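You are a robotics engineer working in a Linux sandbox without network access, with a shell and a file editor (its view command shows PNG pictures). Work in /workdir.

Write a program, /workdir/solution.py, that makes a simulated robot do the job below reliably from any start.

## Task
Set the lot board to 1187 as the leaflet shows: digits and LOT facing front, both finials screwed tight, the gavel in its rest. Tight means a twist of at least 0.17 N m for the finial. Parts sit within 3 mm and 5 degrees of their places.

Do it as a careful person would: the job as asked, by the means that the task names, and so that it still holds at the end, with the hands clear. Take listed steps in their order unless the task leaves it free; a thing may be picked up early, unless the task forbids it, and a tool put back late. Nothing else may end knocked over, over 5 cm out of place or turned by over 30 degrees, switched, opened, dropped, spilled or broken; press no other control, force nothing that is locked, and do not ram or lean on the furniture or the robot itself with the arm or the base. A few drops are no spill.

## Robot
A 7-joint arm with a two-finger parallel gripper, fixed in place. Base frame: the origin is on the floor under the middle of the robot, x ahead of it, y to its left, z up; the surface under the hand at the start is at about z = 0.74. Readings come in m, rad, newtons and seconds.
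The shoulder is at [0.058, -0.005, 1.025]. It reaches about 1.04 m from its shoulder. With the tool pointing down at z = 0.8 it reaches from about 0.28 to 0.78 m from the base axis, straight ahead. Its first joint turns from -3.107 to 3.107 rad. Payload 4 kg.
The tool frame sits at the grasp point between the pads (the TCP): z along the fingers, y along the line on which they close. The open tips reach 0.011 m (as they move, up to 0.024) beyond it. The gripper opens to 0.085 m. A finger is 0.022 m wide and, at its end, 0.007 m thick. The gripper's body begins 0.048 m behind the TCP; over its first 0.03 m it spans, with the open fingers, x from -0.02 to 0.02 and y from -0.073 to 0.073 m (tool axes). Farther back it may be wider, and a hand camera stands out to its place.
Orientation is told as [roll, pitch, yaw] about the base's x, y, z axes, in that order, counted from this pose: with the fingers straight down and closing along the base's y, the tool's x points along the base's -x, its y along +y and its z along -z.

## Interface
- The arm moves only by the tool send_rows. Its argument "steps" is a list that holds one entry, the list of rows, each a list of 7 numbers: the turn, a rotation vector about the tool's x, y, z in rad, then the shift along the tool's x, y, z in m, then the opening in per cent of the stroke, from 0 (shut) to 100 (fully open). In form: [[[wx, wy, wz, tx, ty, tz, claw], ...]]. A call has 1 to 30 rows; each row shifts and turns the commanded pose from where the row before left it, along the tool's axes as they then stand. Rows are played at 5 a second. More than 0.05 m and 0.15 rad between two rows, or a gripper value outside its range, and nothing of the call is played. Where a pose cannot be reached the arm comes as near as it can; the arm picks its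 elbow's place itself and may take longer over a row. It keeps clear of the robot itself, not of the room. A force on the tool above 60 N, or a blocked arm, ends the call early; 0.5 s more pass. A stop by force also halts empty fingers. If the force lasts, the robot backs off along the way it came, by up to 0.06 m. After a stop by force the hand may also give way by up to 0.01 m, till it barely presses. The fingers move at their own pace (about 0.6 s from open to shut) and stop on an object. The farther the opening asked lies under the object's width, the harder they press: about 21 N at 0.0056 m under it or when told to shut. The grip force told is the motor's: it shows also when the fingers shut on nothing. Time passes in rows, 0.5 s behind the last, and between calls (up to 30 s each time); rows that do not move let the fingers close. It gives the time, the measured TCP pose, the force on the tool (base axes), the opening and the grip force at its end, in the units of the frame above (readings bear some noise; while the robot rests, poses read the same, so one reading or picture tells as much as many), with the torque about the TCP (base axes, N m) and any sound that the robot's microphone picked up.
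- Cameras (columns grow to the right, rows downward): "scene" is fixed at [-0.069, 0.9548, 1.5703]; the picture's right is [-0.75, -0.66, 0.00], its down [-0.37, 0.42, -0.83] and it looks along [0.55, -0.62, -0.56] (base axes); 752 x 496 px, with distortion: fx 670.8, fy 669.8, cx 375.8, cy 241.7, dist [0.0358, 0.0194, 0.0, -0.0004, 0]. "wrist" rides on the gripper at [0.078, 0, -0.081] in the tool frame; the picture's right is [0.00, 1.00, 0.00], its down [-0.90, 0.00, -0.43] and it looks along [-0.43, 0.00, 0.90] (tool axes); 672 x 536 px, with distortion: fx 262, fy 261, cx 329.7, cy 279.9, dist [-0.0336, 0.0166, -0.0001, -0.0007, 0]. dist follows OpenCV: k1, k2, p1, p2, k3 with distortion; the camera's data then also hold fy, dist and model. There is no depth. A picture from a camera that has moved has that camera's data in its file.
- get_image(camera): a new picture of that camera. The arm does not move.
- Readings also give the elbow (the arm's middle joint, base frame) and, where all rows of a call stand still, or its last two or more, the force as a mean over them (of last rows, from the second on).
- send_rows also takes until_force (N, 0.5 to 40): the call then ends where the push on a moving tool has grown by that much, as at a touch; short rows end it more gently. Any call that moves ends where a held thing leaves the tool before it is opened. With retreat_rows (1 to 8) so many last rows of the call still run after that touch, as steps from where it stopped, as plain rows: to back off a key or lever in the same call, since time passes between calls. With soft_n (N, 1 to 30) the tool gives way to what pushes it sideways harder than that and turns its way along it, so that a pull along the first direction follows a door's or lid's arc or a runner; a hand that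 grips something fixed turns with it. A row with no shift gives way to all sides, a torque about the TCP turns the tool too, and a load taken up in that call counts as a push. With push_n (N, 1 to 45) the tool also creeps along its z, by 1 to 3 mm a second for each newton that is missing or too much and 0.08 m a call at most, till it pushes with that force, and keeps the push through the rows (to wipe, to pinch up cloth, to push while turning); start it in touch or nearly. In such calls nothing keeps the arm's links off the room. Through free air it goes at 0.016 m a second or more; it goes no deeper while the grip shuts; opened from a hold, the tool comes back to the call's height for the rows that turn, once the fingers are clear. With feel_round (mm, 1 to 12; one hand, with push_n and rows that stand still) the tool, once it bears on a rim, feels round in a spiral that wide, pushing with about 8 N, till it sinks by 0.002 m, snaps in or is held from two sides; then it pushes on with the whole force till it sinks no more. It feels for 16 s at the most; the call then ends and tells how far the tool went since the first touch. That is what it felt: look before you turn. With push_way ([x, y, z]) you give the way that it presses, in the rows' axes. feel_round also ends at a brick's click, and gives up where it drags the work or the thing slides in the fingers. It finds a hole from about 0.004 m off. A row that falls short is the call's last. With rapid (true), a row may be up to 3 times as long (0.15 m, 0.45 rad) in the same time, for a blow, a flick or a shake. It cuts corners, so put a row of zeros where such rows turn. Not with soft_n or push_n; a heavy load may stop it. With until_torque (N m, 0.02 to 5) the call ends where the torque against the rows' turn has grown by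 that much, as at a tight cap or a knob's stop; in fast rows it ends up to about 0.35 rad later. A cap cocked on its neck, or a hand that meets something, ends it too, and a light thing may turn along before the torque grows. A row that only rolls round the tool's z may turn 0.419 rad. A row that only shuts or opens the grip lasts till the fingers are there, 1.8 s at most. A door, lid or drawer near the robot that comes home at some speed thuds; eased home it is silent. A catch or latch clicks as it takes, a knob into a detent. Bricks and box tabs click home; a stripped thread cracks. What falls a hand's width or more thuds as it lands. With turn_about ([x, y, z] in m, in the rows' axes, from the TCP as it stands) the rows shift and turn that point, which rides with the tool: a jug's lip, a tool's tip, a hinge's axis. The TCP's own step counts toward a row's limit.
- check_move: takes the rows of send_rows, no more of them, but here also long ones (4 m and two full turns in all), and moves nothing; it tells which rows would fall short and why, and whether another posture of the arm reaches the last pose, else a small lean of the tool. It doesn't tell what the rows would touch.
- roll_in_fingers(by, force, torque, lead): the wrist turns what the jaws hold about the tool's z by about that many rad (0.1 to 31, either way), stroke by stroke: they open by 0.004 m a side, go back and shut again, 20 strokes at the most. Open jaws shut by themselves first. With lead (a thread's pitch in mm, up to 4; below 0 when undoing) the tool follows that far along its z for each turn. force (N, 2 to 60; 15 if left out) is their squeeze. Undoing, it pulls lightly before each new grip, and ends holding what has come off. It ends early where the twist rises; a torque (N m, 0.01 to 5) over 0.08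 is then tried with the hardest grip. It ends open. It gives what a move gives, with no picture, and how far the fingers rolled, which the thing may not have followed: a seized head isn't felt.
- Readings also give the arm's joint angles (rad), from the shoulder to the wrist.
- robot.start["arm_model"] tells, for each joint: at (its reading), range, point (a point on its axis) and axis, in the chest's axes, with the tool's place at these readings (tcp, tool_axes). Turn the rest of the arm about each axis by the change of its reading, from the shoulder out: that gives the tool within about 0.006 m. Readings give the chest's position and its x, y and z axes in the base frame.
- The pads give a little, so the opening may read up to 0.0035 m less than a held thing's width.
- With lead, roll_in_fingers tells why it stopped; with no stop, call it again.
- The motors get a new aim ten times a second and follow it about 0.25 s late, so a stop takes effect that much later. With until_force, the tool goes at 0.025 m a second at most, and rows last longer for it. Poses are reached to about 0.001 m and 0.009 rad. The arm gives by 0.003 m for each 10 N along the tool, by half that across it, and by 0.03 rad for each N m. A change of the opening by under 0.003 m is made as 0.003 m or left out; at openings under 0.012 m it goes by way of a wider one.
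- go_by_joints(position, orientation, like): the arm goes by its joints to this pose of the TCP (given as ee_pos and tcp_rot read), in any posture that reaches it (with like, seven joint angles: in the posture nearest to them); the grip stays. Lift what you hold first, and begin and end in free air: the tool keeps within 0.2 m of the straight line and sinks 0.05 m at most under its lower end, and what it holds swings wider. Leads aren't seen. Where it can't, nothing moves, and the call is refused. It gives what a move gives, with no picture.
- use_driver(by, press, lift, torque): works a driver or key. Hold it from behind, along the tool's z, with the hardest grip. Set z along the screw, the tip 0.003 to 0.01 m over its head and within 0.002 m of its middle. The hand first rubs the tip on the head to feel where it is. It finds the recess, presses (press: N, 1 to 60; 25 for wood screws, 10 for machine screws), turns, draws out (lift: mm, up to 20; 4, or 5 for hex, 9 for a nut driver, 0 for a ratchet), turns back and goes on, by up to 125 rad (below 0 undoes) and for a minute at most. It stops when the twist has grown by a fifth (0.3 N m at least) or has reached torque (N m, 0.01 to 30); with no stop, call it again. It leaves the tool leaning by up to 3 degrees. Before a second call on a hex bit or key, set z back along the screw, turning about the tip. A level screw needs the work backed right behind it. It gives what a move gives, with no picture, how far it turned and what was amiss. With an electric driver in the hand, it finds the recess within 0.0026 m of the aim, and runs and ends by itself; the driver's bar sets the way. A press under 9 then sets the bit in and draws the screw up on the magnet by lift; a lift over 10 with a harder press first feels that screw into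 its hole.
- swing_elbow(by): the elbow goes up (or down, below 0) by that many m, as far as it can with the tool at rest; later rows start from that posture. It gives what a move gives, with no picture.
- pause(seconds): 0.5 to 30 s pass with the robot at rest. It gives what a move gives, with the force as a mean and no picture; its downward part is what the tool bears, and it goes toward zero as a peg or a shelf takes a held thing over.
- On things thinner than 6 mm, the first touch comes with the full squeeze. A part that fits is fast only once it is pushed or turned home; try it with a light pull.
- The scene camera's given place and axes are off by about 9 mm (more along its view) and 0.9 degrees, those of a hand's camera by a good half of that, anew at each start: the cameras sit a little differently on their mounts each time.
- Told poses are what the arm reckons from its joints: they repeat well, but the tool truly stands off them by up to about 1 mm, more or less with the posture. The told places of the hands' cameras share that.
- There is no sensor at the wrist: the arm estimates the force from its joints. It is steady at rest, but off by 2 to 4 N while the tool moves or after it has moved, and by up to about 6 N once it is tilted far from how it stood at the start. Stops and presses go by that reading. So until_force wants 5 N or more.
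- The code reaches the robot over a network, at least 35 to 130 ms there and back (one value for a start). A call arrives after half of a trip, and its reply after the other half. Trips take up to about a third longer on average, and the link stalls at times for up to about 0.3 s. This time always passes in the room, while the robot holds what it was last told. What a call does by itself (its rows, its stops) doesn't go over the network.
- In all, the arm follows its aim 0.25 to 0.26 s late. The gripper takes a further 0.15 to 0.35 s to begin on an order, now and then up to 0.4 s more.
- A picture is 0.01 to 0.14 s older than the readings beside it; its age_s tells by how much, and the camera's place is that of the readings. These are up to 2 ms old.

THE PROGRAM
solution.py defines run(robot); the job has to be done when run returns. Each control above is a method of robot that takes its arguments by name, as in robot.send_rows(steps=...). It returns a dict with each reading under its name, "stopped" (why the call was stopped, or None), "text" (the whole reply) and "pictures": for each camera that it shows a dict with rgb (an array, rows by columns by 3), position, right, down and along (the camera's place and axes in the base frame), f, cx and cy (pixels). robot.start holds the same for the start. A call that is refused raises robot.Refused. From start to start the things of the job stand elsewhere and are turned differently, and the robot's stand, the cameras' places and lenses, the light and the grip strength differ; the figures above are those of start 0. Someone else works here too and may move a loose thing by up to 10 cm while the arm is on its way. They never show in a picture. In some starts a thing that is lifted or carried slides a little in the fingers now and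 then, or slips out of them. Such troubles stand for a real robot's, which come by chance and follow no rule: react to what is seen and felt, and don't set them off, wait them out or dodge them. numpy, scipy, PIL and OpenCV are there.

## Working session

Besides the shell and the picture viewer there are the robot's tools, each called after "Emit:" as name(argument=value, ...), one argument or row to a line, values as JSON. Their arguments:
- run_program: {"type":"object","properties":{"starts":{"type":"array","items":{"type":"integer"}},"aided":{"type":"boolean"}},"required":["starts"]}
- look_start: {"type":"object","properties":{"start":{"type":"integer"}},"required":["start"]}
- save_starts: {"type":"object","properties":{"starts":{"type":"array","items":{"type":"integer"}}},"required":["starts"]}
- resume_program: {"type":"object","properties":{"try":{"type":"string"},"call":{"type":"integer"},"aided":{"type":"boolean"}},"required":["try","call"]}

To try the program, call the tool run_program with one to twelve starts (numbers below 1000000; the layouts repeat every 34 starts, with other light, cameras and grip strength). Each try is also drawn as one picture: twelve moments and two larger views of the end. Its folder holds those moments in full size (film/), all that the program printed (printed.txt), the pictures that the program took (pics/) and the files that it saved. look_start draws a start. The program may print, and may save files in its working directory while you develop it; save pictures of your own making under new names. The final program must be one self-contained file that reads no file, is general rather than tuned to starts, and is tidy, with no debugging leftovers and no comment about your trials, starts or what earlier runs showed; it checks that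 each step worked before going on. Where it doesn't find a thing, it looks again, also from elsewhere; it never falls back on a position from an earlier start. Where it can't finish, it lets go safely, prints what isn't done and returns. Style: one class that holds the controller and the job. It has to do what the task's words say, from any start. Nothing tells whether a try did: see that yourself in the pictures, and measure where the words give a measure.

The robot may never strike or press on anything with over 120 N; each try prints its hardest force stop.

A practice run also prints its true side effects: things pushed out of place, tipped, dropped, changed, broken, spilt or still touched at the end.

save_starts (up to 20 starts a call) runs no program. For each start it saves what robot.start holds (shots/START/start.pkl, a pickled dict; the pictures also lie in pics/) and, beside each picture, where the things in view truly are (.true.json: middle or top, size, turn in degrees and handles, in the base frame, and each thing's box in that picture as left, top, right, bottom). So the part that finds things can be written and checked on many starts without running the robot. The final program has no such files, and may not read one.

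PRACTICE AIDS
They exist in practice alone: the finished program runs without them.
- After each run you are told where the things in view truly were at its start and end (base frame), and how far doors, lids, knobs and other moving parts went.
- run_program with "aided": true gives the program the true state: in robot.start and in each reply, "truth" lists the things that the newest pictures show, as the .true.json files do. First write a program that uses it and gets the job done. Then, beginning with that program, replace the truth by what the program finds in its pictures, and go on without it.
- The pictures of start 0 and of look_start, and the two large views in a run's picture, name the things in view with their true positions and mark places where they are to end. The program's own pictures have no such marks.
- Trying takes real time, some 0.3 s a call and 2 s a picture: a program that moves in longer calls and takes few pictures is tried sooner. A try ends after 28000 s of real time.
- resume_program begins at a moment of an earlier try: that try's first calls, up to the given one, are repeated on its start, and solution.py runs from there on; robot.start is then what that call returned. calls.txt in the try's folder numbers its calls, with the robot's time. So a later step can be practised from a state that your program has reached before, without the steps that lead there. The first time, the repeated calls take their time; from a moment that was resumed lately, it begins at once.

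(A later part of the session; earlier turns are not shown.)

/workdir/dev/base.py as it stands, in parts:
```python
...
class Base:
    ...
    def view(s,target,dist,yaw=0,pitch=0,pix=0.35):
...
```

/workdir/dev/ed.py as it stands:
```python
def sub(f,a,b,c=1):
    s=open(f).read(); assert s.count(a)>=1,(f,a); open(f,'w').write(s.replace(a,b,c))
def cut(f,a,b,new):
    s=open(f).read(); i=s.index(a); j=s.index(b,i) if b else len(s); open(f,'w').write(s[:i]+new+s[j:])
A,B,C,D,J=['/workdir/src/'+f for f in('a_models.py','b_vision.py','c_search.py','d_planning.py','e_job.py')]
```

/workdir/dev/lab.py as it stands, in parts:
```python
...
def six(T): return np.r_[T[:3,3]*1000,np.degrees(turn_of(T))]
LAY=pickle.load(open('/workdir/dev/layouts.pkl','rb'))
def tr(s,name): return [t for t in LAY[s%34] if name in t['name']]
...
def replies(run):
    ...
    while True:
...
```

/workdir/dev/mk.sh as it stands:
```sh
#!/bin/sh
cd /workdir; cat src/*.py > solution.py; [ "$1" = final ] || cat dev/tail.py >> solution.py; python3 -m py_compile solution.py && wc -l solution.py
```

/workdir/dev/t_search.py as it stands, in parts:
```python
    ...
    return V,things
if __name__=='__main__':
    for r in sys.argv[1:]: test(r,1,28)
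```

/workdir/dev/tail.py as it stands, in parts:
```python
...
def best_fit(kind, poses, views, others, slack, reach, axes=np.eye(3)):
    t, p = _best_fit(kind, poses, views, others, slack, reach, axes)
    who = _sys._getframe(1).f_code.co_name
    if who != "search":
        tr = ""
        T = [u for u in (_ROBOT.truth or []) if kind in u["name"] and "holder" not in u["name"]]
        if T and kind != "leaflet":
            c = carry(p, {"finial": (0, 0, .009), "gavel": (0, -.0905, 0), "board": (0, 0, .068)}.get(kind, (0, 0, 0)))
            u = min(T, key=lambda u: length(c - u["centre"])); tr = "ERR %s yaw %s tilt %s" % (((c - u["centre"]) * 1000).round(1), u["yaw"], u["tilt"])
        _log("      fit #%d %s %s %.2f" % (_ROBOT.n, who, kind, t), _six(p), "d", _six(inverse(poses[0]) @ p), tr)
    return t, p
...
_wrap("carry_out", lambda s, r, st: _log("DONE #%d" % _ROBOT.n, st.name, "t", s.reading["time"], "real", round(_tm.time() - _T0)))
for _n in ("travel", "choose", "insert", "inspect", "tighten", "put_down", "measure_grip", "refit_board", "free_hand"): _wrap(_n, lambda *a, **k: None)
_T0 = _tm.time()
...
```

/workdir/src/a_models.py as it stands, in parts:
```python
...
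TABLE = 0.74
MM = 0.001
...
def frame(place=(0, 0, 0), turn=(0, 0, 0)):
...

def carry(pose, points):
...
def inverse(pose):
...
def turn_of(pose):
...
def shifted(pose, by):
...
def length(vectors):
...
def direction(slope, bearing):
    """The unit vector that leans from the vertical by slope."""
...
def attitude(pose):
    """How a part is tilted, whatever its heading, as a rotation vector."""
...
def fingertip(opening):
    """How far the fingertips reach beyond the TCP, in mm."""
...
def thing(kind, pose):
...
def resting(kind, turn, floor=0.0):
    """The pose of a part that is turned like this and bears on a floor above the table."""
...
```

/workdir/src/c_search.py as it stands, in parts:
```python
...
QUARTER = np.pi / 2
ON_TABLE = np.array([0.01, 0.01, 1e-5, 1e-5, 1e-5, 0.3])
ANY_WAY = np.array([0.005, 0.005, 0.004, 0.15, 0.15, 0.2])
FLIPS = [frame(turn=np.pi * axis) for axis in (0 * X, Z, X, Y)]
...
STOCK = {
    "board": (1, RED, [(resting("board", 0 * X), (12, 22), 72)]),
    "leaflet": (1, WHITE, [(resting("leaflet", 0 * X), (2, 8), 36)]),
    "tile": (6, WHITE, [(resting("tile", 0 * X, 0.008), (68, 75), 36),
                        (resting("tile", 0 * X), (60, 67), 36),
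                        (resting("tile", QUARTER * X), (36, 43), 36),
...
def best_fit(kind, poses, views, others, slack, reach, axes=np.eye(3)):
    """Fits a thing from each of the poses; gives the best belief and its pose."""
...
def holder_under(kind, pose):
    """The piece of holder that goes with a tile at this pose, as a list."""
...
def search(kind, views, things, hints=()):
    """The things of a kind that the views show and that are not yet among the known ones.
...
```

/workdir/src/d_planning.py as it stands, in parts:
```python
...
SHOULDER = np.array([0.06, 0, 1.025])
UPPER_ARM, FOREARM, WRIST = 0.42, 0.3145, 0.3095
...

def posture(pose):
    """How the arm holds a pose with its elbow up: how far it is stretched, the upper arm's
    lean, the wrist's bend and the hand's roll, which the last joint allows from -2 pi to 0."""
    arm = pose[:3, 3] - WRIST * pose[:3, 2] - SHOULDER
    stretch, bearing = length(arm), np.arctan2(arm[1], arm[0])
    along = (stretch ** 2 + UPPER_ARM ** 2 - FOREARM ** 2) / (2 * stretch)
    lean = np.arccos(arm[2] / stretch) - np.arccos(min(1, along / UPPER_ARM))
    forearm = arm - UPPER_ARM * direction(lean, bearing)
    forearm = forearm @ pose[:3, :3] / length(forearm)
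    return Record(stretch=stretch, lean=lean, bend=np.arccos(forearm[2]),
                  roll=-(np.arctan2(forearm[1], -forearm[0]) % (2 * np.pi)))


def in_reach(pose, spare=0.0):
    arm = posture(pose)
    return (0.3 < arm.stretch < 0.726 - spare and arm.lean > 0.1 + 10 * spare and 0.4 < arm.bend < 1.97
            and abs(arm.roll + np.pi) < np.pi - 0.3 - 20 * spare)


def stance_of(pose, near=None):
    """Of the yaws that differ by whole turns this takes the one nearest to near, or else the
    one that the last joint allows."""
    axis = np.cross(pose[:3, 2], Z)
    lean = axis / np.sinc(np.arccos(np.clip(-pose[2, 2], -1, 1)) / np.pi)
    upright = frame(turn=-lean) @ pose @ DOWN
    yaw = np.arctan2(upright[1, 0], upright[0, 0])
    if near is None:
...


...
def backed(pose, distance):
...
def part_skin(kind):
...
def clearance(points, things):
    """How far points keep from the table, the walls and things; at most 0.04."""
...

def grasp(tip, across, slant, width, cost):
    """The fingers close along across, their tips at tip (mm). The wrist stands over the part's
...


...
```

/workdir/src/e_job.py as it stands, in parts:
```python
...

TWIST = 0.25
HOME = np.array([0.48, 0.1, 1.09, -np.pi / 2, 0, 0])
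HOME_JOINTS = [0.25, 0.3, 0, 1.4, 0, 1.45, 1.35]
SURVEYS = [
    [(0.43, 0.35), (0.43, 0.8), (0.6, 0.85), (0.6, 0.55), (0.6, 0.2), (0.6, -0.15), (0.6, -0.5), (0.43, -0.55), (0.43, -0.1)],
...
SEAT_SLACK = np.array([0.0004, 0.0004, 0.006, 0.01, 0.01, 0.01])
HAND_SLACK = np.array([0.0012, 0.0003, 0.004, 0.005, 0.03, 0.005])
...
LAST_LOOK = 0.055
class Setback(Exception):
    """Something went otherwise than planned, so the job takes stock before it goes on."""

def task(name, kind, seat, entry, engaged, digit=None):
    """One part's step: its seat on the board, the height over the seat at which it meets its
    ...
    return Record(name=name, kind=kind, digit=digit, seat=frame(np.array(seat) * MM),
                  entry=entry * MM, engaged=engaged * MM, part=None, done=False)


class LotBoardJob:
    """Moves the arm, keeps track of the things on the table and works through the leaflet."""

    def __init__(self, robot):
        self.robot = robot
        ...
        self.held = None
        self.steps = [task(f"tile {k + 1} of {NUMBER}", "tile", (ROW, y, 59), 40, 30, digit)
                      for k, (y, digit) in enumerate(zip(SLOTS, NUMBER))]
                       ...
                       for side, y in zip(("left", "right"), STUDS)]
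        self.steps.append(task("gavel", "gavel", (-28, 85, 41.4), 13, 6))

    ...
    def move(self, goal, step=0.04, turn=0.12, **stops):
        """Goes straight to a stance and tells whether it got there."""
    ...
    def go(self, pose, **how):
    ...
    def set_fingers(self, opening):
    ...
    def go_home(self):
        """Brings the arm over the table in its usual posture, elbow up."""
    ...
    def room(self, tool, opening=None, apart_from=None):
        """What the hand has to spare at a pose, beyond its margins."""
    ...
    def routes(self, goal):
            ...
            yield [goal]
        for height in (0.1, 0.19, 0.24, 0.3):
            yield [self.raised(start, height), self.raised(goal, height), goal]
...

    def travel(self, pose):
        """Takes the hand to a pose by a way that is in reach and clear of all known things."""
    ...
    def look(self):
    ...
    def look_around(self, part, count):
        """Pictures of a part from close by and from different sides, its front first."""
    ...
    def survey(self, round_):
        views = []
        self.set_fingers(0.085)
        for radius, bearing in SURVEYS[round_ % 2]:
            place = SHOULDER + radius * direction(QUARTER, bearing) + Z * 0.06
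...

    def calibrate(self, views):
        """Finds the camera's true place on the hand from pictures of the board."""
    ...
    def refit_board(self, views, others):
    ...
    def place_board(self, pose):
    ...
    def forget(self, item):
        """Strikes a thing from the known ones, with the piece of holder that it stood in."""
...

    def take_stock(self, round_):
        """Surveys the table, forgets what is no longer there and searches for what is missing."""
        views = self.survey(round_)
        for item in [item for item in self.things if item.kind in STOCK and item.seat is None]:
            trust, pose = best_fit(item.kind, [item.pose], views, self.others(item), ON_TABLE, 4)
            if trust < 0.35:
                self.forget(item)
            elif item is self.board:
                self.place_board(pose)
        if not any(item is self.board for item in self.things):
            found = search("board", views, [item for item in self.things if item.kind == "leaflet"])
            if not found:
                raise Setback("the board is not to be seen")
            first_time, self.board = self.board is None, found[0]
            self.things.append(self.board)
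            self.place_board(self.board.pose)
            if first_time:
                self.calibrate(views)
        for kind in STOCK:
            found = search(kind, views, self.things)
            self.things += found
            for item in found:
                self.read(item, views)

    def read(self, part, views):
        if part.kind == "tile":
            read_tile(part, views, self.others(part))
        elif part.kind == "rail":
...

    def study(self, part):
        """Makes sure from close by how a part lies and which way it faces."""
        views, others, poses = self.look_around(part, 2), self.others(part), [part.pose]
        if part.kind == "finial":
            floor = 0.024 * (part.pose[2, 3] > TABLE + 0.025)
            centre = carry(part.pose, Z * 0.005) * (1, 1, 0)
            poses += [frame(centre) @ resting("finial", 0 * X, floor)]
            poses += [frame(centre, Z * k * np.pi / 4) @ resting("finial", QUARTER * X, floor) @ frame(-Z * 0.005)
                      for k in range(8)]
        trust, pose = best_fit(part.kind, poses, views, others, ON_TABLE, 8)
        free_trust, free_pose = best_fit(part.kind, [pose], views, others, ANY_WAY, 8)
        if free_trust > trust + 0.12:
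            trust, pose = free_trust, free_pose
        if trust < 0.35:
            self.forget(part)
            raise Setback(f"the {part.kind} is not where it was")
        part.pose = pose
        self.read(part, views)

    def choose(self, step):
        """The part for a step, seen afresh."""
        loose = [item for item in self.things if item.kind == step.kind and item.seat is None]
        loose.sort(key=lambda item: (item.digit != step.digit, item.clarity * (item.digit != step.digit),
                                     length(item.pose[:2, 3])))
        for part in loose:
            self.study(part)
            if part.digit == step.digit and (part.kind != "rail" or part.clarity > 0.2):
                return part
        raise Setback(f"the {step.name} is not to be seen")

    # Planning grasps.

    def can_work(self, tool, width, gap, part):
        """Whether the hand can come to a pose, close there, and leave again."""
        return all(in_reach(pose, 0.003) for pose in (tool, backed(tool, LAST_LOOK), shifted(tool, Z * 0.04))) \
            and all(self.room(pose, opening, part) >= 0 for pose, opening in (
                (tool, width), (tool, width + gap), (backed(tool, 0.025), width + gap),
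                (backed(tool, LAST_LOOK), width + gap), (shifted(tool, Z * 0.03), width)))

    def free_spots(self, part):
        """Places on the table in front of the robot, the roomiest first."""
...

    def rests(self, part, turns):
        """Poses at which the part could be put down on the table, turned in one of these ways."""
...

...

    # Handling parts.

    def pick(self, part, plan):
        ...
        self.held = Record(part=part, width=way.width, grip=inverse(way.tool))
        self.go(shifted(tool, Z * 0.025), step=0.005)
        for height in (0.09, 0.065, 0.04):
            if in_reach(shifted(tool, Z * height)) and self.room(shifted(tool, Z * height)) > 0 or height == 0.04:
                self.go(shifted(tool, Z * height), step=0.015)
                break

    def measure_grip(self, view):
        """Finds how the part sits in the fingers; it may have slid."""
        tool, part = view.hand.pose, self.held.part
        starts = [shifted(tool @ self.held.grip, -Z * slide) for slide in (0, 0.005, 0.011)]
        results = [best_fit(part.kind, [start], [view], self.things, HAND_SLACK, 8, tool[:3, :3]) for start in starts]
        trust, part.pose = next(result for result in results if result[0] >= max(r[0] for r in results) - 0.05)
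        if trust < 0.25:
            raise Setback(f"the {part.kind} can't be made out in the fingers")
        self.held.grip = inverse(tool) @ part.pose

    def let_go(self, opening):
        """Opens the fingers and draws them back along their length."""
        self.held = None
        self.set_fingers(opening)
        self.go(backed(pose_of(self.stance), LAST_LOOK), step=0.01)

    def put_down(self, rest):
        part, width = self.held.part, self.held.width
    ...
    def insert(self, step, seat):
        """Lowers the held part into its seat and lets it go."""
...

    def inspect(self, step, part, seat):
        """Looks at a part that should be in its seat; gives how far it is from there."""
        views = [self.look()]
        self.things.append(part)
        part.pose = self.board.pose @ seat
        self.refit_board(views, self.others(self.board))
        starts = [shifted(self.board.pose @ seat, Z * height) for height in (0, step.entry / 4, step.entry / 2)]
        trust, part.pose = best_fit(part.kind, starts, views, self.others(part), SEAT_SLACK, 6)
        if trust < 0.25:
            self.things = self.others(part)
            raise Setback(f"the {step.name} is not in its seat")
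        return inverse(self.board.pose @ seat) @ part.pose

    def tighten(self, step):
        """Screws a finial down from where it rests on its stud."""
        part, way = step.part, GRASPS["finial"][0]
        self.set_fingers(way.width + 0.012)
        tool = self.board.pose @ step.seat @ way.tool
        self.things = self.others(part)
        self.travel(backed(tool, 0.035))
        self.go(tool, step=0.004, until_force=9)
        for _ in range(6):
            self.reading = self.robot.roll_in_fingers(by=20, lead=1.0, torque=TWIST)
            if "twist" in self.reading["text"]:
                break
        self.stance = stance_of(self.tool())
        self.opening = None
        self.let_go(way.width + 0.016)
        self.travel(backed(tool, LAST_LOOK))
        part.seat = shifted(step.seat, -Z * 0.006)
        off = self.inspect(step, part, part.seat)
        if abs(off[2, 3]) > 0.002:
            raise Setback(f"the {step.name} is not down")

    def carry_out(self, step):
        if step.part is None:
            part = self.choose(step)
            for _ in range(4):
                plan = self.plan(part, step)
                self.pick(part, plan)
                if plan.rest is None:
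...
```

```bash
cd /workdir && python3 - <<'E'
import sys; sys.path.insert(0,'/workdir/dev')
from ed import *
cut(D,'def posture','def stance_of','''def posture(pose):
    """How the arm holds a pose with its elbow up: how far it is stretched, the upper arm's
    lean, the wrist's bend and the hand's roll, which the last joint allows from -2 pi to 0.
    Where the wrist is nearly straight the elbow takes a share of the roll."""
    arm = pose[:3, 3] - WRIST * pose[:3, 2] - SHOULDER
    stretch, bearing = length(arm), np.arctan2(arm[1], arm[0])
    along = (stretch ** 2 + UPPER_ARM ** 2 - FOREARM ** 2) / (2 * stretch)
    lean = np.arccos(arm[2] / stretch) - np.arccos(min(1, along / UPPER_ARM))
    forearm = arm - UPPER_ARM * direction(lean, bearing)
    bend = np.arccos(forearm @ pose[:3, 2] / length(forearm))
    ahead = direction(np.arccos(forearm[2] / length(forearm)) - max(0, 0.7 - bend), bearing) @ pose[:3, :3]
    return Record(stretch=stretch, lean=lean, bend=bend, roll=-(np.arctan2(ahead[1], -ahead[0]) % (2 * np.pi)))


def in_reach(pose, spare=0.0):
    arm = posture(pose)
    return (0.3 < arm.stretch < 0.726 - spare and arm.lean > 0.1 + 10 * spare and 0.15 + 10 * spare < arm.bend < 1.97
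            and abs(arm.roll + np.pi) < np.pi - 0.3 - 20 * spare)


''')
cut(D,'def grasp(',None,'''def grasps(across, width, cost, slanted_tips, turns=(0 * X,)):
    """Grasps that close along across, either way round. For each of the slanted tips (slant, x, y,
    z) the wrist stands over the part's z, turned by slant degrees about the closing line, and
    the fingertips are at x, y, z (mm). All are repeated for each of the turns."""
    ways = []
    for turn, (slant, *tip), side in itertools.product(turns, slanted_tips, (1, -1)):
        pose = frame(np.array(tip) * MM, across * np.radians(slant))
        pose[:3, :3] = pose[:3, :3] @ np.column_stack([np.cross(Z, side * across), side * across, -Z])
        ways.append(Record(tool=frame(turn=turn) @ backed(pose, fingertip(width * MM) * MM), width=width * MM,
                           cost=cost + abs(slant) / 15))
    return ways


def mirrored(slanted_tips):
    """The slanted tips, and those from the opposite side."""
    return sorted({(side * slant, side * x, side * y, z) for slant, x, y, z in slanted_tips for side in (1, -1)})


GRASPS = {
    "tile": grasps(X, 10, 0, mirrored([(slant, 0, slant / 10, 7 + slant / 10) for slant in range(0, 33, 8)]
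                                      + [(45, 0, 0, 10), (60, 0, 0, 10), (90, 0, 0, 0)]), (0 * X, np.pi * Y))
    + grasps(Y, 46, 3, mirrored([(0, 0, 0, 14), (45, 4.5, 0, 14), (60, 2.5, 0, 14), (90, -3, 0, 0)]), (0 * X, np.pi * X)),
    "rail": grasps(X, 26, 0, [(slant, 0, y, -8) for slant in range(-24, 25, 12) for y in (30, -30)])
    + grasps(X, 26, 1, [(slant, 0, y, -8) for slant in range(-24, 25, 12) for y in (55, -55)])
    + grasps(X, 26, 2, mirrored([(0, 0, 0, -8), (45, 0, 0, -4)]), (0 * X, np.pi * Y))
    + grasps(X, 30, 2, mirrored([(0, 0, 0, -8), (45, 0, 0, -2)]), (QUARTER * Y, -QUARTER * Y)),
    "gavel": [way for lean, depth, cost in ((-14, 9, 0), (-19, 7.5, 0.3), (-10, 10, 0.6), (-26, 5, 1), (0, 11, 2),
                                            (19, 7.5, 3), (45, 3, 4), (-45, 3, 4))
              for way in grasps(X, 11, cost, [(0, 0, -38, -depth), (0, 0, -48, 1 - depth)], [np.radians(lean) * Y])],
    "finial": grasps(X, 23.5, 0, [(0, 0, 0, -4.5), (12, 0, 4, -2.3), (24, 0, 6, 0), (45, 0, 2, -2), (55, 0, 3.5, -1),
                                  (65, 0, 5, -0.5), (78, 0, 7.5, 0), (90, 0, 9.7, 0), (102, 0, 7.5, -2), (114, 0, 5.5, -3)]),
}

# How a part may be put down to be taken anew: first upright, or so that it falls upright; then
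# in ways from which it can be stood upright.
STAGES = {
    "tile": ([0 * X], [QUARTER * X, -QUARTER * X, QUARTER * Y, -QUARTER * Y]),
    "rail": ([0 * X], [QUARTER * X, -QUARTER * X]),
    "gavel": ([0.055 * X], []),
    "finial": ([0 * X, -0.2 * X, -0.4 * X], []),
}


def likenesses(kind, pose):
    """The poses that mean the same: a finial is alike all round, the gavel either way up."""
    if kind == "finial":
        level = np.arctan2(-pose[2, 0], pose[2, 1]) if abs(pose[2, 2]) < 0.99 else 0
        return [pose @ frame(turn=Z * (level + k * np.pi / 6)) for k in range(12)]
    return [pose, pose @ FLIPS[3]] if kind == "gavel" else [pose]


def awkwardness(tool):
    stance, arm = stance_of(tool), posture(tool)
    return (0.3 * abs(stance[3] + np.pi / 2) + length(stance[4:])
            + 20 * max(0, arm.stretch - 0.7) + 5 * max(0, 0.4 - arm.bend))
''')

sub(J,"part=None, done=False)","part=None, done=False, tried=[])")
sub(J,"for height in (0.1, 0.19, 0.24, 0.3):","for height in (0.06, 0.09, 0.12, 0.15, 0.19, 0.24, 0.3):")
sub(J,"        views = []\n        self.set_fingers(0.085)\n","        views = []\n")
cut(J,'    def take_stock','    def read(','''    def take_stock(self, round_):
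        """Surveys the table, forgets what is no longer there and searches for what is missing."""
        self.set_fingers(0.085)
        views = self.survey(round_)
        for item in [item for item in self.things if item.kind in STOCK and item.seat is None]:
            trust, pose = best_fit(item.kind, [item.pose], views, self.others(item), ON_TABLE, 4)
            if trust < 0.35:
                self.forget(item)
            elif item is self.board:
                self.place_board(pose)
        if not any(item is self.board for item in self.things):
            found = search("board", views, [item for item in self.things if item.kind == "leaflet"])
            if not found:
                raise Setback("the board is not to be seen")
            first_time, self.board = self.board is None, found[0]
            self.things.append(self.board)
            self.place_board(self.board.pose)
            if first_time:
                self.calibrate(views)
        step = next(step for step in self.steps if not step.done)
        for kind in STOCK:
            found = search(kind, views, self.things, [self.board.pose @ step.seat] * (kind == step.kind))
            self.things += found
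            for item in found:
                self.read(item, views)

''')
cut(J,'    def study','    # Planning grasps','''    def study(self, part):
        """Makes sure from close by how a part lies and which way it faces."""
        views, others, poses = self.look_around(part, 2), self.others(part), [part.pose]
        if part.kind == "finial" and part.pose[2, 3] < TABLE + 0.04:
            floor = 0.024 * (part.pose[2, 3] > TABLE + 0.025)
            centre = carry(part.pose, Z * 0.005) * (1, 1, 0)
            poses += [frame(centre) @ resting("finial", 0 * X, floor)]
            poses += [frame(centre, Z * k * np.pi / 4) @ resting("finial", QUARTER * X, floor) @ frame(-Z * 0.005)
                      for k in range(8)]
        trust, pose = best_fit(part.kind, poses, views, others, ON_TABLE, 8)
        free_trust, free_pose = best_fit(part.kind, [pose, shifted(pose, -Z * 0.008)], views, others, ANY_WAY, 8)
        if free_trust > trust + 0.06:
            trust, pose = free_trust, free_pose
        if trust < 0.35:
            self.forget(part)
            raise Setback(f"the {part.kind} is not where it was")
        part.pose = pose
        self.read(part, views)

    def fits(self, part, step):
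        """Whether a part is known to be right for a step, and which way it faces."""
        return part.digit == step.digit and (part.kind != "rail" or part.clarity > 0.2)

    def choose(self, step):
        """The part for a step, seen afresh. That may be one that has fallen on its face."""
        seat = (self.board.pose @ step.seat)[:3, 3]
        loose = [item for item in self.things if item.kind == step.kind and item.seat is None]
        loose.sort(key=lambda item: (item.digit != step.digit, item.clarity * (item.digit != step.digit),
                                     length(item.pose[:3, 3] - seat) > 0.02, length(item.pose[:2, 3])))
        for part in loose:
            self.study(part)
            if self.fits(part, step) or part.digit is None and not holder_under(part.kind, part.pose):
                return part
        raise Setback(f"the {step.name} is not to be seen")

    def is_home(self, part, step):
        """Whether a part sits in a step's seat; a finial need only be on its stud."""
        for pose in likenesses(part.kind, part.pose):
            off = inverse(self.board.pose @ step.seat) @ pose
            if part.kind == "finial":
                return length(off[:2, 3]) < 0.005 and off[2, 3] < 0.005
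            if length(off[:3, 3]) < step.play and length(turn_of(off)) < 0.06:
                return True
        return False

''')
cut(J,'def task(','class LotBoardJob','''def task(name, kind, seat, entry, engaged, play=4, digit=None):
    """One part's step: its seat on the board, the height over the seat at which it meets its
    guides, the height under which it may be let go, and how far off it may seem at the end (mm)."""
    return Record(name=name, kind=kind, digit=digit, seat=frame(np.array(seat) * MM), entry=entry * MM,
                  engaged=engaged * MM, play=play * MM, part=None, done=False, tried=[])


''')
sub(J,"40, 30, digit)","40, 30, digit=digit)"); sub(J,"(-28, 85, 41.4), 13, 6)","(-28, 85, 41.4), 13, 6, play=2.5)")
cut(J,'    def rests','    # Handling parts','''    def rests(self, part, turn, grip, width):
        """A pose at which the part, turned like this and held by this grip, can be put down."""
        rest = resting(part.kind, turn)
        if (rest @ grip)[2, 2] > -0.5:
            return None
        options = [(0.3 * rank, frame((*spot, 0), Z * k * np.pi / 6) @ rest)
                   for rank, spot in enumerate(self.free_spots(part)[:12:2]) for k in range(12)]
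        for _, pose in sorted(options, key=lambda option: option[0] + awkwardness(option[1] @ grip)):
            shadow = carry(pose, part_skin(part.kind)) * (1, 1, 0) + Z * (TABLE + 0.022)
            if self.can_work(pose @ grip, width, 0.01, part) and clearance(shadow, self.others(part)).min() > 0.02:
                return pose
        return None

    def holds(self, part, pose, gap, tried=()):
        """The ways to take the part at this pose, the easiest and least tried first."""
        options = [(way, like) for way in GRASPS[part.kind] for like in likenesses(part.kind, pose)
                   if (like @ way.tool)[2, 2] < -0.45 and (part.kind != "finial" or abs(like[2, 0]) < 0.1)]
        options.sort(key=lambda option: option[0].cost + awkwardness(option[1] @ option[0].tool)
                     + 0.4 * sum(way is option[0] for way in tried))
        return ((way, like) for way, like in options if self.can_work(like @ way.tool, way.width, gap, part))

    def plan(self, part, step):
        """How to take the part and where to bring it: to its seat, or else to a place on the
        table where it can be taken better."""
        seats = [(way, like) for way, like in self.holds(part, self.board.pose @ step.seat, 0.01)
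                 if (like @ way.tool)[2, 2] < -0.82 and in_reach(shifted(like @ way.tool, Z * (step.entry + 0.025)))]
        choices = []
        for gap in (0.018, 0.01):
            for way, like in self.holds(part, part.pose, gap, step.tried):
                choices.append(Record(way=way, pose=like, gap=gap, seat=None, rest=None))
                for other, seat in seats * self.fits(part, step):
                    if other is way:
                        choices[-1].seat = inverse(self.board.pose) @ seat
                        return choices[-1]
        upright, halfway = STAGES[part.kind]
        for turns in (*zip(upright), halfway, [None]):
            for plan, turn in itertools.product(choices, turns):
                plan.rest = self.rests(part, attitude(plan.pose) if turn is None else turn, plan.way.tool, plan.way.width)
                if plan.rest is not None:
                    return plan
        raise Setback(f"there is no way to take the {step.name}")

''')
sub(J,"    def rests(self","    def find_rest(self"); sub(J,"self.rests(part, attitude(plan.pose)","self.find_rest(part, attitude(plan.pose)")
sub(J,"""        self.go(shifted(tool, Z * 0.025), step=0.005)
        for height in (0.09, 0.065, 0.04):
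            if in_reach(shifted(tool, Z * height)) and self.room(shifted(tool, Z * height)) > 0 or height == 0.04:
                self.go(shifted(tool, Z * height), step=0.015)
                break
""","""        if not self.go(shifted(tool, Z * 0.04), step=0.005, until_force=20):
            self.go(tool, step=0.005, until_force=30)
            self.let_go(way.width + plan.gap)
            raise Setback(f"the {part.kind} is stuck")
""")
cut(J,'    def measure_grip','    def let_go','''    def measure_grip(self, view):
        """Finds how the part sits in the fingers; it may have slid."""
        tool, part = view.hand.pose, self.held.part
        best = (0, None)
        for aside, down in itertools.product((0, 0.012, -0.012, 0.026, -0.026), (0, 0.005, 0.011)):
            start = shifted(tool @ frame(X * aside) @ self.held.grip, -Z * down)
            trust, pose = best_fit(part.kind, [start], [view], self.things, HAND_SLACK, 8, tool[:3, :3])
            if trust > best[0] + 0.05:
                best = trust, pose
            if best[0] > 0.5 and down > 0.01:
                break
        if best[0] < 0.25:
            raise Setback(f"the {part.kind} can't be made out in the fingers")
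        part.pose = best[1]
        self.held.grip = inverse(tool) @ part.pose

''')
cut(J,'    def inspect',None,'''    def inspect(self, step, part, seat):
        """Looks at a part that should be in its seat, and from more sides if it seems not to be."""
        views = [self.look()]
        self.things.append(part)
        part.pose = self.board.pose @ seat
        self.refit_board(views, self.others(self.board))
        slack = ANY_WAY / 2 if part.kind == "gavel" else SEAT_SLACK
        for more in (0, 2) if part.kind != "gavel" else (2,):
            views += self.look_around(part, more)
            starts = [shifted(self.board.pose @ seat, Z * step.entry * share) for share in (0, 0.25, 0.5)]
            trust, part.pose = best_fit(part.kind, starts, views, self.others(part), slack, 6)
            if trust > 0.3 and self.is_home(part, step):
                return
        if trust < 0.3:
            self.forget(part)
        raise Setback(f"the {step.name} is not in its seat")

    def tighten(self, step):
        """Screws a finial down from where it rests on its stud."""
        part, way = step.part, GRASPS["finial"][0]
        self.set_fingers(way.width + 0.012)
        tool = self.board.pose @ step.seat @ way.tool
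        self.travel(backed(tool, 0.035))
        if not self.go(tool, step=0.004, until_force=9):
            self.go(backed(tool, LAST_LOOK), step=0.01)
            raise Setback(f"the fingers met something beside the {step.name}")
        tight = self.screw()
        self.let_go(way.width + 0.016)
        self.travel(backed(tool, LAST_LOOK))
        self.things, step.part, part.seat = self.others(part), None, None
        self.inspect(step, part, shifted(step.seat, -Z * THREAD))
        if not tight or part.pose[2, 3] > (self.board.pose @ step.seat)[2, 3] - THREAD / 2:
            raise Setback(f"the {step.name} is not tight")
        step.part, part.seat = part, shifted(step.seat, -Z * THREAD)

    def screw(self):
        """Turns what is between the fingers till it takes the full twist; tells whether it did."""
        for _ in range(5):
            self.reading = self.robot.roll_in_fingers(by=20, lead=1.0, torque=TWIST)
            self.stance, self.opening = stance_of(self.tool()), self.reading["gripper_width"]
            if "torque asked for" in self.reading["text"]:
                return True
        return False

    def bring(self, step):
        """Gets a step's part into its seat, by way of the table if it must be taken anew."""
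        for _ in range(5):
            part = self.choose(step)
            if self.fits(part, step) and self.is_home(part, step):
                return part
            plan = self.plan(part, step)
            step.tried.append(plan.way)
            self.pick(part, plan)
            if plan.seat is not None:
                self.insert(step, plan.seat)
                self.inspect(step, part, plan.seat)
                return part
            self.put_down(plan.rest)
        raise Setback(f"the {step.name} can't be taken the right way")

    def carry_out(self, step):
        if step.part is None:
            step.part = self.bring(step)
            step.part.seat = step.seat
        if step.kind == "finial":
            self.tighten(step)
        self.place_board(self.board.pose)
        step.done = True

    def free_hand(self):
        """Puts down what the hand still holds: upright if it can, else as it hangs."""
        if self.held:
            part, grip = self.held.part, inverse(self.held.grip)
            for turn in (*STAGES[part.kind][0], attitude(self.tool() @ self.held.grip)):
                rest = self.find_rest(part, turn, grip, self.held.width)
                if rest is not None:
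                    return self.put_down(rest)
            self.move(self.stance - np.r_[Z * 0.3, 0, 0, 0], step=0.005, until_force=6)
            self.let_go(self.held.width + 0.012)

    def attempt(self, action, *arguments):
        """Runs an action and tells whether it went through."""
        try:
            action(*arguments)
        except (Setback, self.robot.Refused) as setback:
            print(f"Setback: {setback}.")
            return False
        return True

    def work(self, round_):
        self.free_hand()
        if round_ % 3 == 0:
            self.go_home()
        self.take_stock(round_)
        for step in self.steps:
            if not step.done:
                self.carry_out(step)
                print(f"Done: {step.name}.")

    def run(self):
        any(self.attempt(self.work, round_) for round_ in range(ROUNDS))
        self.attempt(self.free_hand)
        self.attempt(self.go_home)
        for step in self.steps:
            if not step.done:
                print(f"Not done: {step.name}.")


def run(robot):
    LotBoardJob(robot).run()
''')
sub(J,"TWIST = 0.25\n","TWIST = 0.25\nTHREAD = 0.006\nROUNDS = 10\n")
E
cat > dev/t_plan.py <<'E'
import sys; sys.path.insert(0,'/workdir/dev')
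from lab import *
class Rb: pass
rb=Rb(); rb.start=replies('009_start3')[0][1]
def job(bx,by,k):
    J=LotBoardJob(rb); J.board=thing('board',frame((bx,by,.74)))
    J.things=[J.board,thing('leaflet',frame((bx+.17,by,.74)))]
    for st in J.steps[:k]:
        p=thing(st.kind,J.board.pose@st.seat); p.seat=st.seat; J.things.append(p)
    return J
def chain(J,k,pose):
    st=J.steps[k]; p=thing(st.kind,pose); p.digit=st.digit; p.clarity=1; J.things.append(p); out=[]; t=time.time()
    for _ in range(5):
        try: pl=J.plan(p,st)
        except Setback as e: out.append('FAIL'); break
        a=stance_of(pl.pose@pl.way.tool); b=stance_of((J.board.pose@pl.seat if pl.rest is None else pl.rest)@pl.way.tool)
        out.append('w%d lean %d->%d%s'%(pl.way.width*1000,np.degrees(length(a[4:])),np.degrees(length(b[4:])),'' if pl.rest is None else ' rest '+str(attitude(pl.rest).round(1))))
        if pl.rest is None: break
        p.pose=pl.rest
        if st.kind=='finial': p.pose=frame(pl.rest[:3,3]*(1,1,0))@resting('finial',0*X)
    return ' | '.join(out)+' %.1fs'%(time.time()-t)
if __name__=='__main__':
  rng=np.random.default_rng(1)
  for k,turns in ((2,[QUARTER*Y,-QUARTER*Y,QUARTER*X,np.pi*X]),(4,[0*X,QUARTER*Y,np.pi*Y]),(5,[QUARTER*X]*3),(7,[.055*X]*4)):
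    for turn in turns:
      for rep in range(2):
        J=job(rng.choice([.53,.63]),rng.choice([0,.1,.2]),k); kind=J.steps[k].kind
        pos=(rng.uniform(.36,.68),rng.uniform(.38,.45) if kind=='tile' else rng.uniform(-.36,-.3),0); h=rng.uniform(0,6.28)
        print(kind,turn.round(1),np.round(pos[:2],2),round(h,1),J.board.pose[:2,3],chain(J,k,frame(pos,Z*h)@resting(kind,turn)))
E
python3 dev/t_plan.py
```

```text
tile [0.  1.6 0. ] [0.66 0.39] 6.0 [0.53 0.1 ] w46 lean 45->45 rest [0.  1.6 0. ] | w46 lean 29->59 rest [0. 0. 0.] | w10 lean 0->0 1.1s
tile [0.  1.6 0. ] [0.5  0.44] 2.6 [0.53 0.  ] w46 lean 44->45 rest [0. 0. 0.] | w10 lean 0->0 0.4s
tile [-0.  -1.6 -0. ] [0.37 0.43] 3.4 [0.63 0.1 ] w46 lean 29->59 rest [0. 0. 0.] | w10 lean 0->0 0.4s
tile [-0.  -1.6 -0. ] [0.61 0.4 ] 2.8 [0.63 0.  ] w46 lean 45->45 rest [ 0.  -1.6  0. ] | w46 lean 29->59 rest [0. 0. 0.] | w10 lean 0->0 0.7s
tile [1.6 0.  0. ] [0.49 0.39] 1.6 [0.63 0.  ] w10 lean 45->45 rest [1.6 0.  0. ] | w10 lean 44->45 rest [0. 0. 0.] | w10 lean 0->0 0.6s
tile [1.6 0.  0. ] [0.45 0.41] 6.2 [0.53 0.2 ] w10 lean 44->45 rest [0. 0. 0.] | w10 lean 0->0 0.5s
tile [3.1 0.  0. ] [0.59 0.42] 1.7 [0.63 0.2 ] w10 lean 32->58 rest [-1.6  0.   0. ] | w10 lean 44->45 rest [0. 0. 0.] | w10 lean 0->0 0.8s
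tile [3.1 0.  0. ] [0.67 0.42] 0.7 [0.63 0.  ] w46 lean 59->30 rest [0.  1.6 0. ] | w46 lean 29->59 rest [0. 0. 0.] | w10 lean 0->0 0.6s
rail [0. 0. 0.] [ 0.61 -0.32] 5.8 [0.53 0.1 ] w26 lean 0->0 0.5s
rail [0. 0. 0.] [ 0.53 -0.33] 0.4 [0.53 0.  ] w26 lean 0->0 0.4s
rail [0.  1.6 0. ] [ 0.63 -0.32] 1.6 [0.53 0.1 ] w30 lean 45->45 rest [1.6 0.  0. ] | w30 lean 45->45 rest [1.6 0.  0. ] | w30 lean 45->45 rest [1.6 0.  0. ] | w30 lean 45->45 rest [1.6 0.  0. ] | w30 lean 45->45 rest [1.6 0.  0. ] 2.3s
rail [0.  1.6 0. ] [ 0.52 -0.33] 4.7 [0.53 0.2 ] w30 lean 45->45 rest [-1.6  0.   0. ] | w26 lean 44->45 rest [0. 0. 0.] | w26 lean 0->0 1.1s
rail [0.  3.1 0. ] [ 0.62 -0.32] 4.9 [0.53 0.  ] w26 lean 45->45 rest [-1.6  0.   0. ] | w26 lean 44->45 rest [0. 0. 0.] | w26 lean 0->0 1.1s
rail [0.  3.1 0. ] [ 0.62 -0.35] 0.5 [0.63 0.  ] w26 lean 45->45 rest [1.6 0.  0. ] | w26 lean 44->45 rest [0. 0. 0.] | w26 lean 0->0 1.3s
finial [1.6 0.  0. ] [ 0.64 -0.31] 3.0 [0.53 0.2 ] w23 lean 44->22 rest [-0.4  0.   0. ] | w23 lean 0->0 2.5s
finial [1.6 0.  0. ] [ 0.36 -0.32] 4.5 [0.63 0.  ] w23 lean 24->24 rest [-1.6 -0.   0. ] | w23 lean 0->0 1.7s
finial [1.6 0.  0. ] [ 0.45 -0.35] 4.0 [0.53 0.2 ] w23 lean 34->32 rest [-0.4  0.   0. ] | w23 lean 0->0 1.4s
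finial [1.6 0.  0. ] [ 0.67 -0.35] 3.0 [0.63 0.2 ] w23 lean 44->22 rest [-0.4  0.   0. ] | w23 lean 12->12 1.7s
finial [1.6 0.  0. ] [ 0.5  -0.32] 0.2 [0.53 0.2 ] w23 lean 24->24 rest [-1.6 -0.   0. ] | w23 lean 0->0 1.7s
finial [1.6 0.  0. ] [ 0.65 -0.31] 5.6 [0.53 0.2 ] w23 lean 34->32 rest [-0.4  0.   0. ] | w23 lean 0->0 1.6s
gavel [0.1 0.  0. ] [ 0.44 -0.31] 1.3 [0.53 0.1 ] w11 lean 14->13 0.3s
gavel [0.1 0.  0. ] [ 0.38 -0.31] 1.0 [0.63 0.2 ] w11 lean 14->13 0.2s
gavel [0.1 0.  0. ] [ 0.46 -0.32] 1.1 [0.53 0.1 ] w11 lean 14->13 0.2s
gavel [0.1 0.  0. ] [ 0.36 -0.34] 2.6 [0.63 0.1 ] w11 lean 14->13 0.2s
gavel [0.1 0.  0. ] [ 0.56 -0.34] 4.6 [0.63 0.  ] w11 lean 14->13 0.2s
gavel [0.1 0.  0. ] [ 0.5  -0.31] 4.0 [0.63 0.1 ] w11 lean 14->13 0.2s
gavel [0.1 0.  0. ] [ 0.47 -0.33] 1.2 [0.53 0.2 ] w11 lean 14->13 0.2s
gavel [0.1 0.  0. ] [ 0.44 -0.34] 0.5 [0.63 0.2 ] w11 lean 14->13 0.3s
```

```bash
cd /workdir && python3 - <<'E'
import sys; sys.path.insert(0,'/workdir/dev')
from ed import *
cut(D,'def posture','def stance_of','''def posture(pose):
    """How the arm holds a pose with its elbow up: how far it is stretched, the upper arm's lean,
    the wrist's bend, the downward part of that, and the hand's roll, which the last joint allows
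    from -2 pi to 0. Where the wrist is nearly straight the elbow takes a share of the roll."""
    arm = pose[:3, 3] - WRIST * pose[:3, 2] - SHOULDER
    stretch, bearing = length(arm), np.arctan2(arm[1], arm[0])
    along = (stretch ** 2 + UPPER_ARM ** 2 - FOREARM ** 2) / (2 * stretch)
    lean = np.arccos(arm[2] / stretch) - np.arccos(min(1, along / UPPER_ARM))
    forearm = arm - UPPER_ARM * direction(lean, bearing)
    slope = np.arccos(forearm[2] / length(forearm))
    bend = np.arccos(direction(slope, bearing) @ pose[:3, 2])
    ahead = direction(slope - max(0, 0.7 - bend), bearing) @ pose[:3, :3]
    return Record(stretch=stretch, lean=lean, bend=bend, droop=direction(slope + QUARTER, bearing) @ pose[:3, 2],
                  roll=-(np.arctan2(ahead[1], -ahead[0]) % (2 * np.pi)))


def in_reach(pose, spare=0.0):
    arm = posture(pose)
    return (0.3 < arm.stretch < 0.726 - spare and min(arm.lean, arm.droop) > 0.1 + 10 * spare and arm.bend < 1.97
            and abs(arm.roll + np.pi) < np.pi - 0.3 - 20 * spare)


''')
sub('/workdir/dev/tail.py','"measure_grip", "refit_board", "free_hand")','"measure_grip", "refit_board", "free_hand", "bring", "work")')
sub('/workdir/dev/tail.py','''    if who != "search":''','''    if who not in ("search", "take_stock") and (who != "measure_grip" or t > 0.4):''')
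open('/workdir/dev/mk.sh','w').write('''#!/bin/sh
cd /workdir; cat src/*.py > solution.py; [ "$1" = final ] || cat dev/tail.py >> solution.py
[ "$1" = fast ] && printf 'LotBoardJob.tighten = lambda s, st: None\\nROUNDS = 4\\n' >> solution.py
python3 -m py_compile solution.py && wc -l solution.py
''')
E
python3 dev/t_plan.py | cut -c1-170 | tail -22; dev/mk.sh fast
(while true; do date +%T; top -b -n 2 -d 5 | grep -E "^%Cpu|python" | tail -9; sleep 55; done > /tmp/top.log 2>&1 &) 
```

```text
tile [3.1 0.  0. ] [0.59 0.42] 1.7 [0.63 0.2 ] w10 lean 32->58 rest [-1.6  0.   0. ] | w10 lean 44->45 rest [0. 0. 0.] | w10 lean 0->0 0.6s
tile [3.1 0.  0. ] [0.67 0.42] 0.7 [0.63 0.  ] FAIL 0.2s
rail [0. 0. 0.] [ 0.61 -0.32] 5.8 [0.53 0.1 ] w26 lean 0->0 0.5s
rail [0. 0. 0.] [ 0.53 -0.33] 0.4 [0.53 0.  ] w26 lean 0->0 0.4s
rail [0.  1.6 0. ] [ 0.63 -0.32] 1.6 [0.53 0.1 ] w30 lean 0->0 rest [0.  1.6 0. ] | w30 lean 44->45 rest [1.6 0.  0. ] | w30 lean 45->45 rest [1.6 0.  0. ] | w30 lean 45-
rail [0.  1.6 0. ] [ 0.52 -0.33] 4.7 [0.53 0.2 ] w30 lean 0->0 rest [0.  1.6 0. ] | w30 lean 44->45 rest [1.6 0.  0. ] | w26 lean 44->45 rest [0. 0. 0.] | w26 lean 0->0 1
rail [0.  3.1 0. ] [ 0.62 -0.32] 4.9 [0.53 0.  ] w26 lean 0->0 rest [3.1 0.  0. ] | w26 lean 45->45 rest [1.6 0.  0. ] | w26 lean 44->45 rest [0. 0. 0.] | w26 lean 0->0 1
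rail [0.  3.1 0. ] [ 0.62 -0.35] 0.5 [0.63 0.  ] w26 lean 0->0 rest [3.1 0.  0. ] | w26 lean 45->45 rest [1.6 0.  0. ] | w26 lean 44->45 rest [0. 0. 0.] | w26 lean 0->0 1
finial [1.6 0.  0. ] [ 0.64 -0.31] 3.0 [0.53 0.2 ] w23 lean 44->22 rest [-0.4  0.   0. ] | w23 lean 0->0 2.3s
finial [1.6 0.  0. ] [ 0.36 -0.32] 4.5 [0.63 0.  ] w23 lean 11->11 rest [-1.6 -0.   0. ] | w23 lean 0->0 1.5s
finial [1.6 0.  0. ] [ 0.45 -0.35] 4.0 [0.53 0.2 ] w23 lean 11->11 rest [-1.6 -0.   0. ] | w23 lean 0->0 1.1s
finial [1.6 0.  0. ] [ 0.67 -0.35] 3.0 [0.63 0.2 ] w23 lean 44->22 rest [-0.4  0.   0. ] | w23 lean 12->12 1.5s
finial [1.6 0.  0. ] [ 0.5  -0.32] 0.2 [0.53 0.2 ] w23 lean 24->24 rest [-1.6 -0.   0. ] | w23 lean 0->0 1.6s
finial [1.6 0.  0. ] [ 0.65 -0.31] 5.6 [0.53 0.2 ] w23 lean 34->32 rest [-0.4  0.   0. ] | w23 lean 0->0 1.6s
gavel [0.1 0.  0. ] [ 0.44 -0.31] 1.3 [0.53 0.1 ] w11 lean 14->13 0.2s
gavel [0.1 0.  0. ] [ 0.38 -0.31] 1.0 [0.63 0.2 ] w11 lean 14->13 0.2s
gavel [0.1 0.  0. ] [ 0.46 -0.32] 1.1 [0.53 0.1 ] w11 lean 14->13 0.1s
gavel [0.1 0.  0. ] [ 0.36 -0.34] 2.6 [0.63 0.1 ] w11 lean 14->13 0.2s
gavel [0.1 0.  0. ] [ 0.56 -0.34] 4.6 [0.63 0.  ] w11 lean 14->13 0.1s
gavel [0.1 0.  0. ] [ 0.5  -0.31] 4.0 [0.63 0.1 ] w11 lean 14->13 0.2s
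gavel [0.1 0.  0. ] [ 0.47 -0.33] 1.2 [0.53 0.2 ] w11 lean 14->13 0.2s
gavel [0.1 0.  0. ] [ 0.44 -0.34] 0.5 [0.63 0.2 ] w11 lean 14->13 0.2s
1413 solution.py
```

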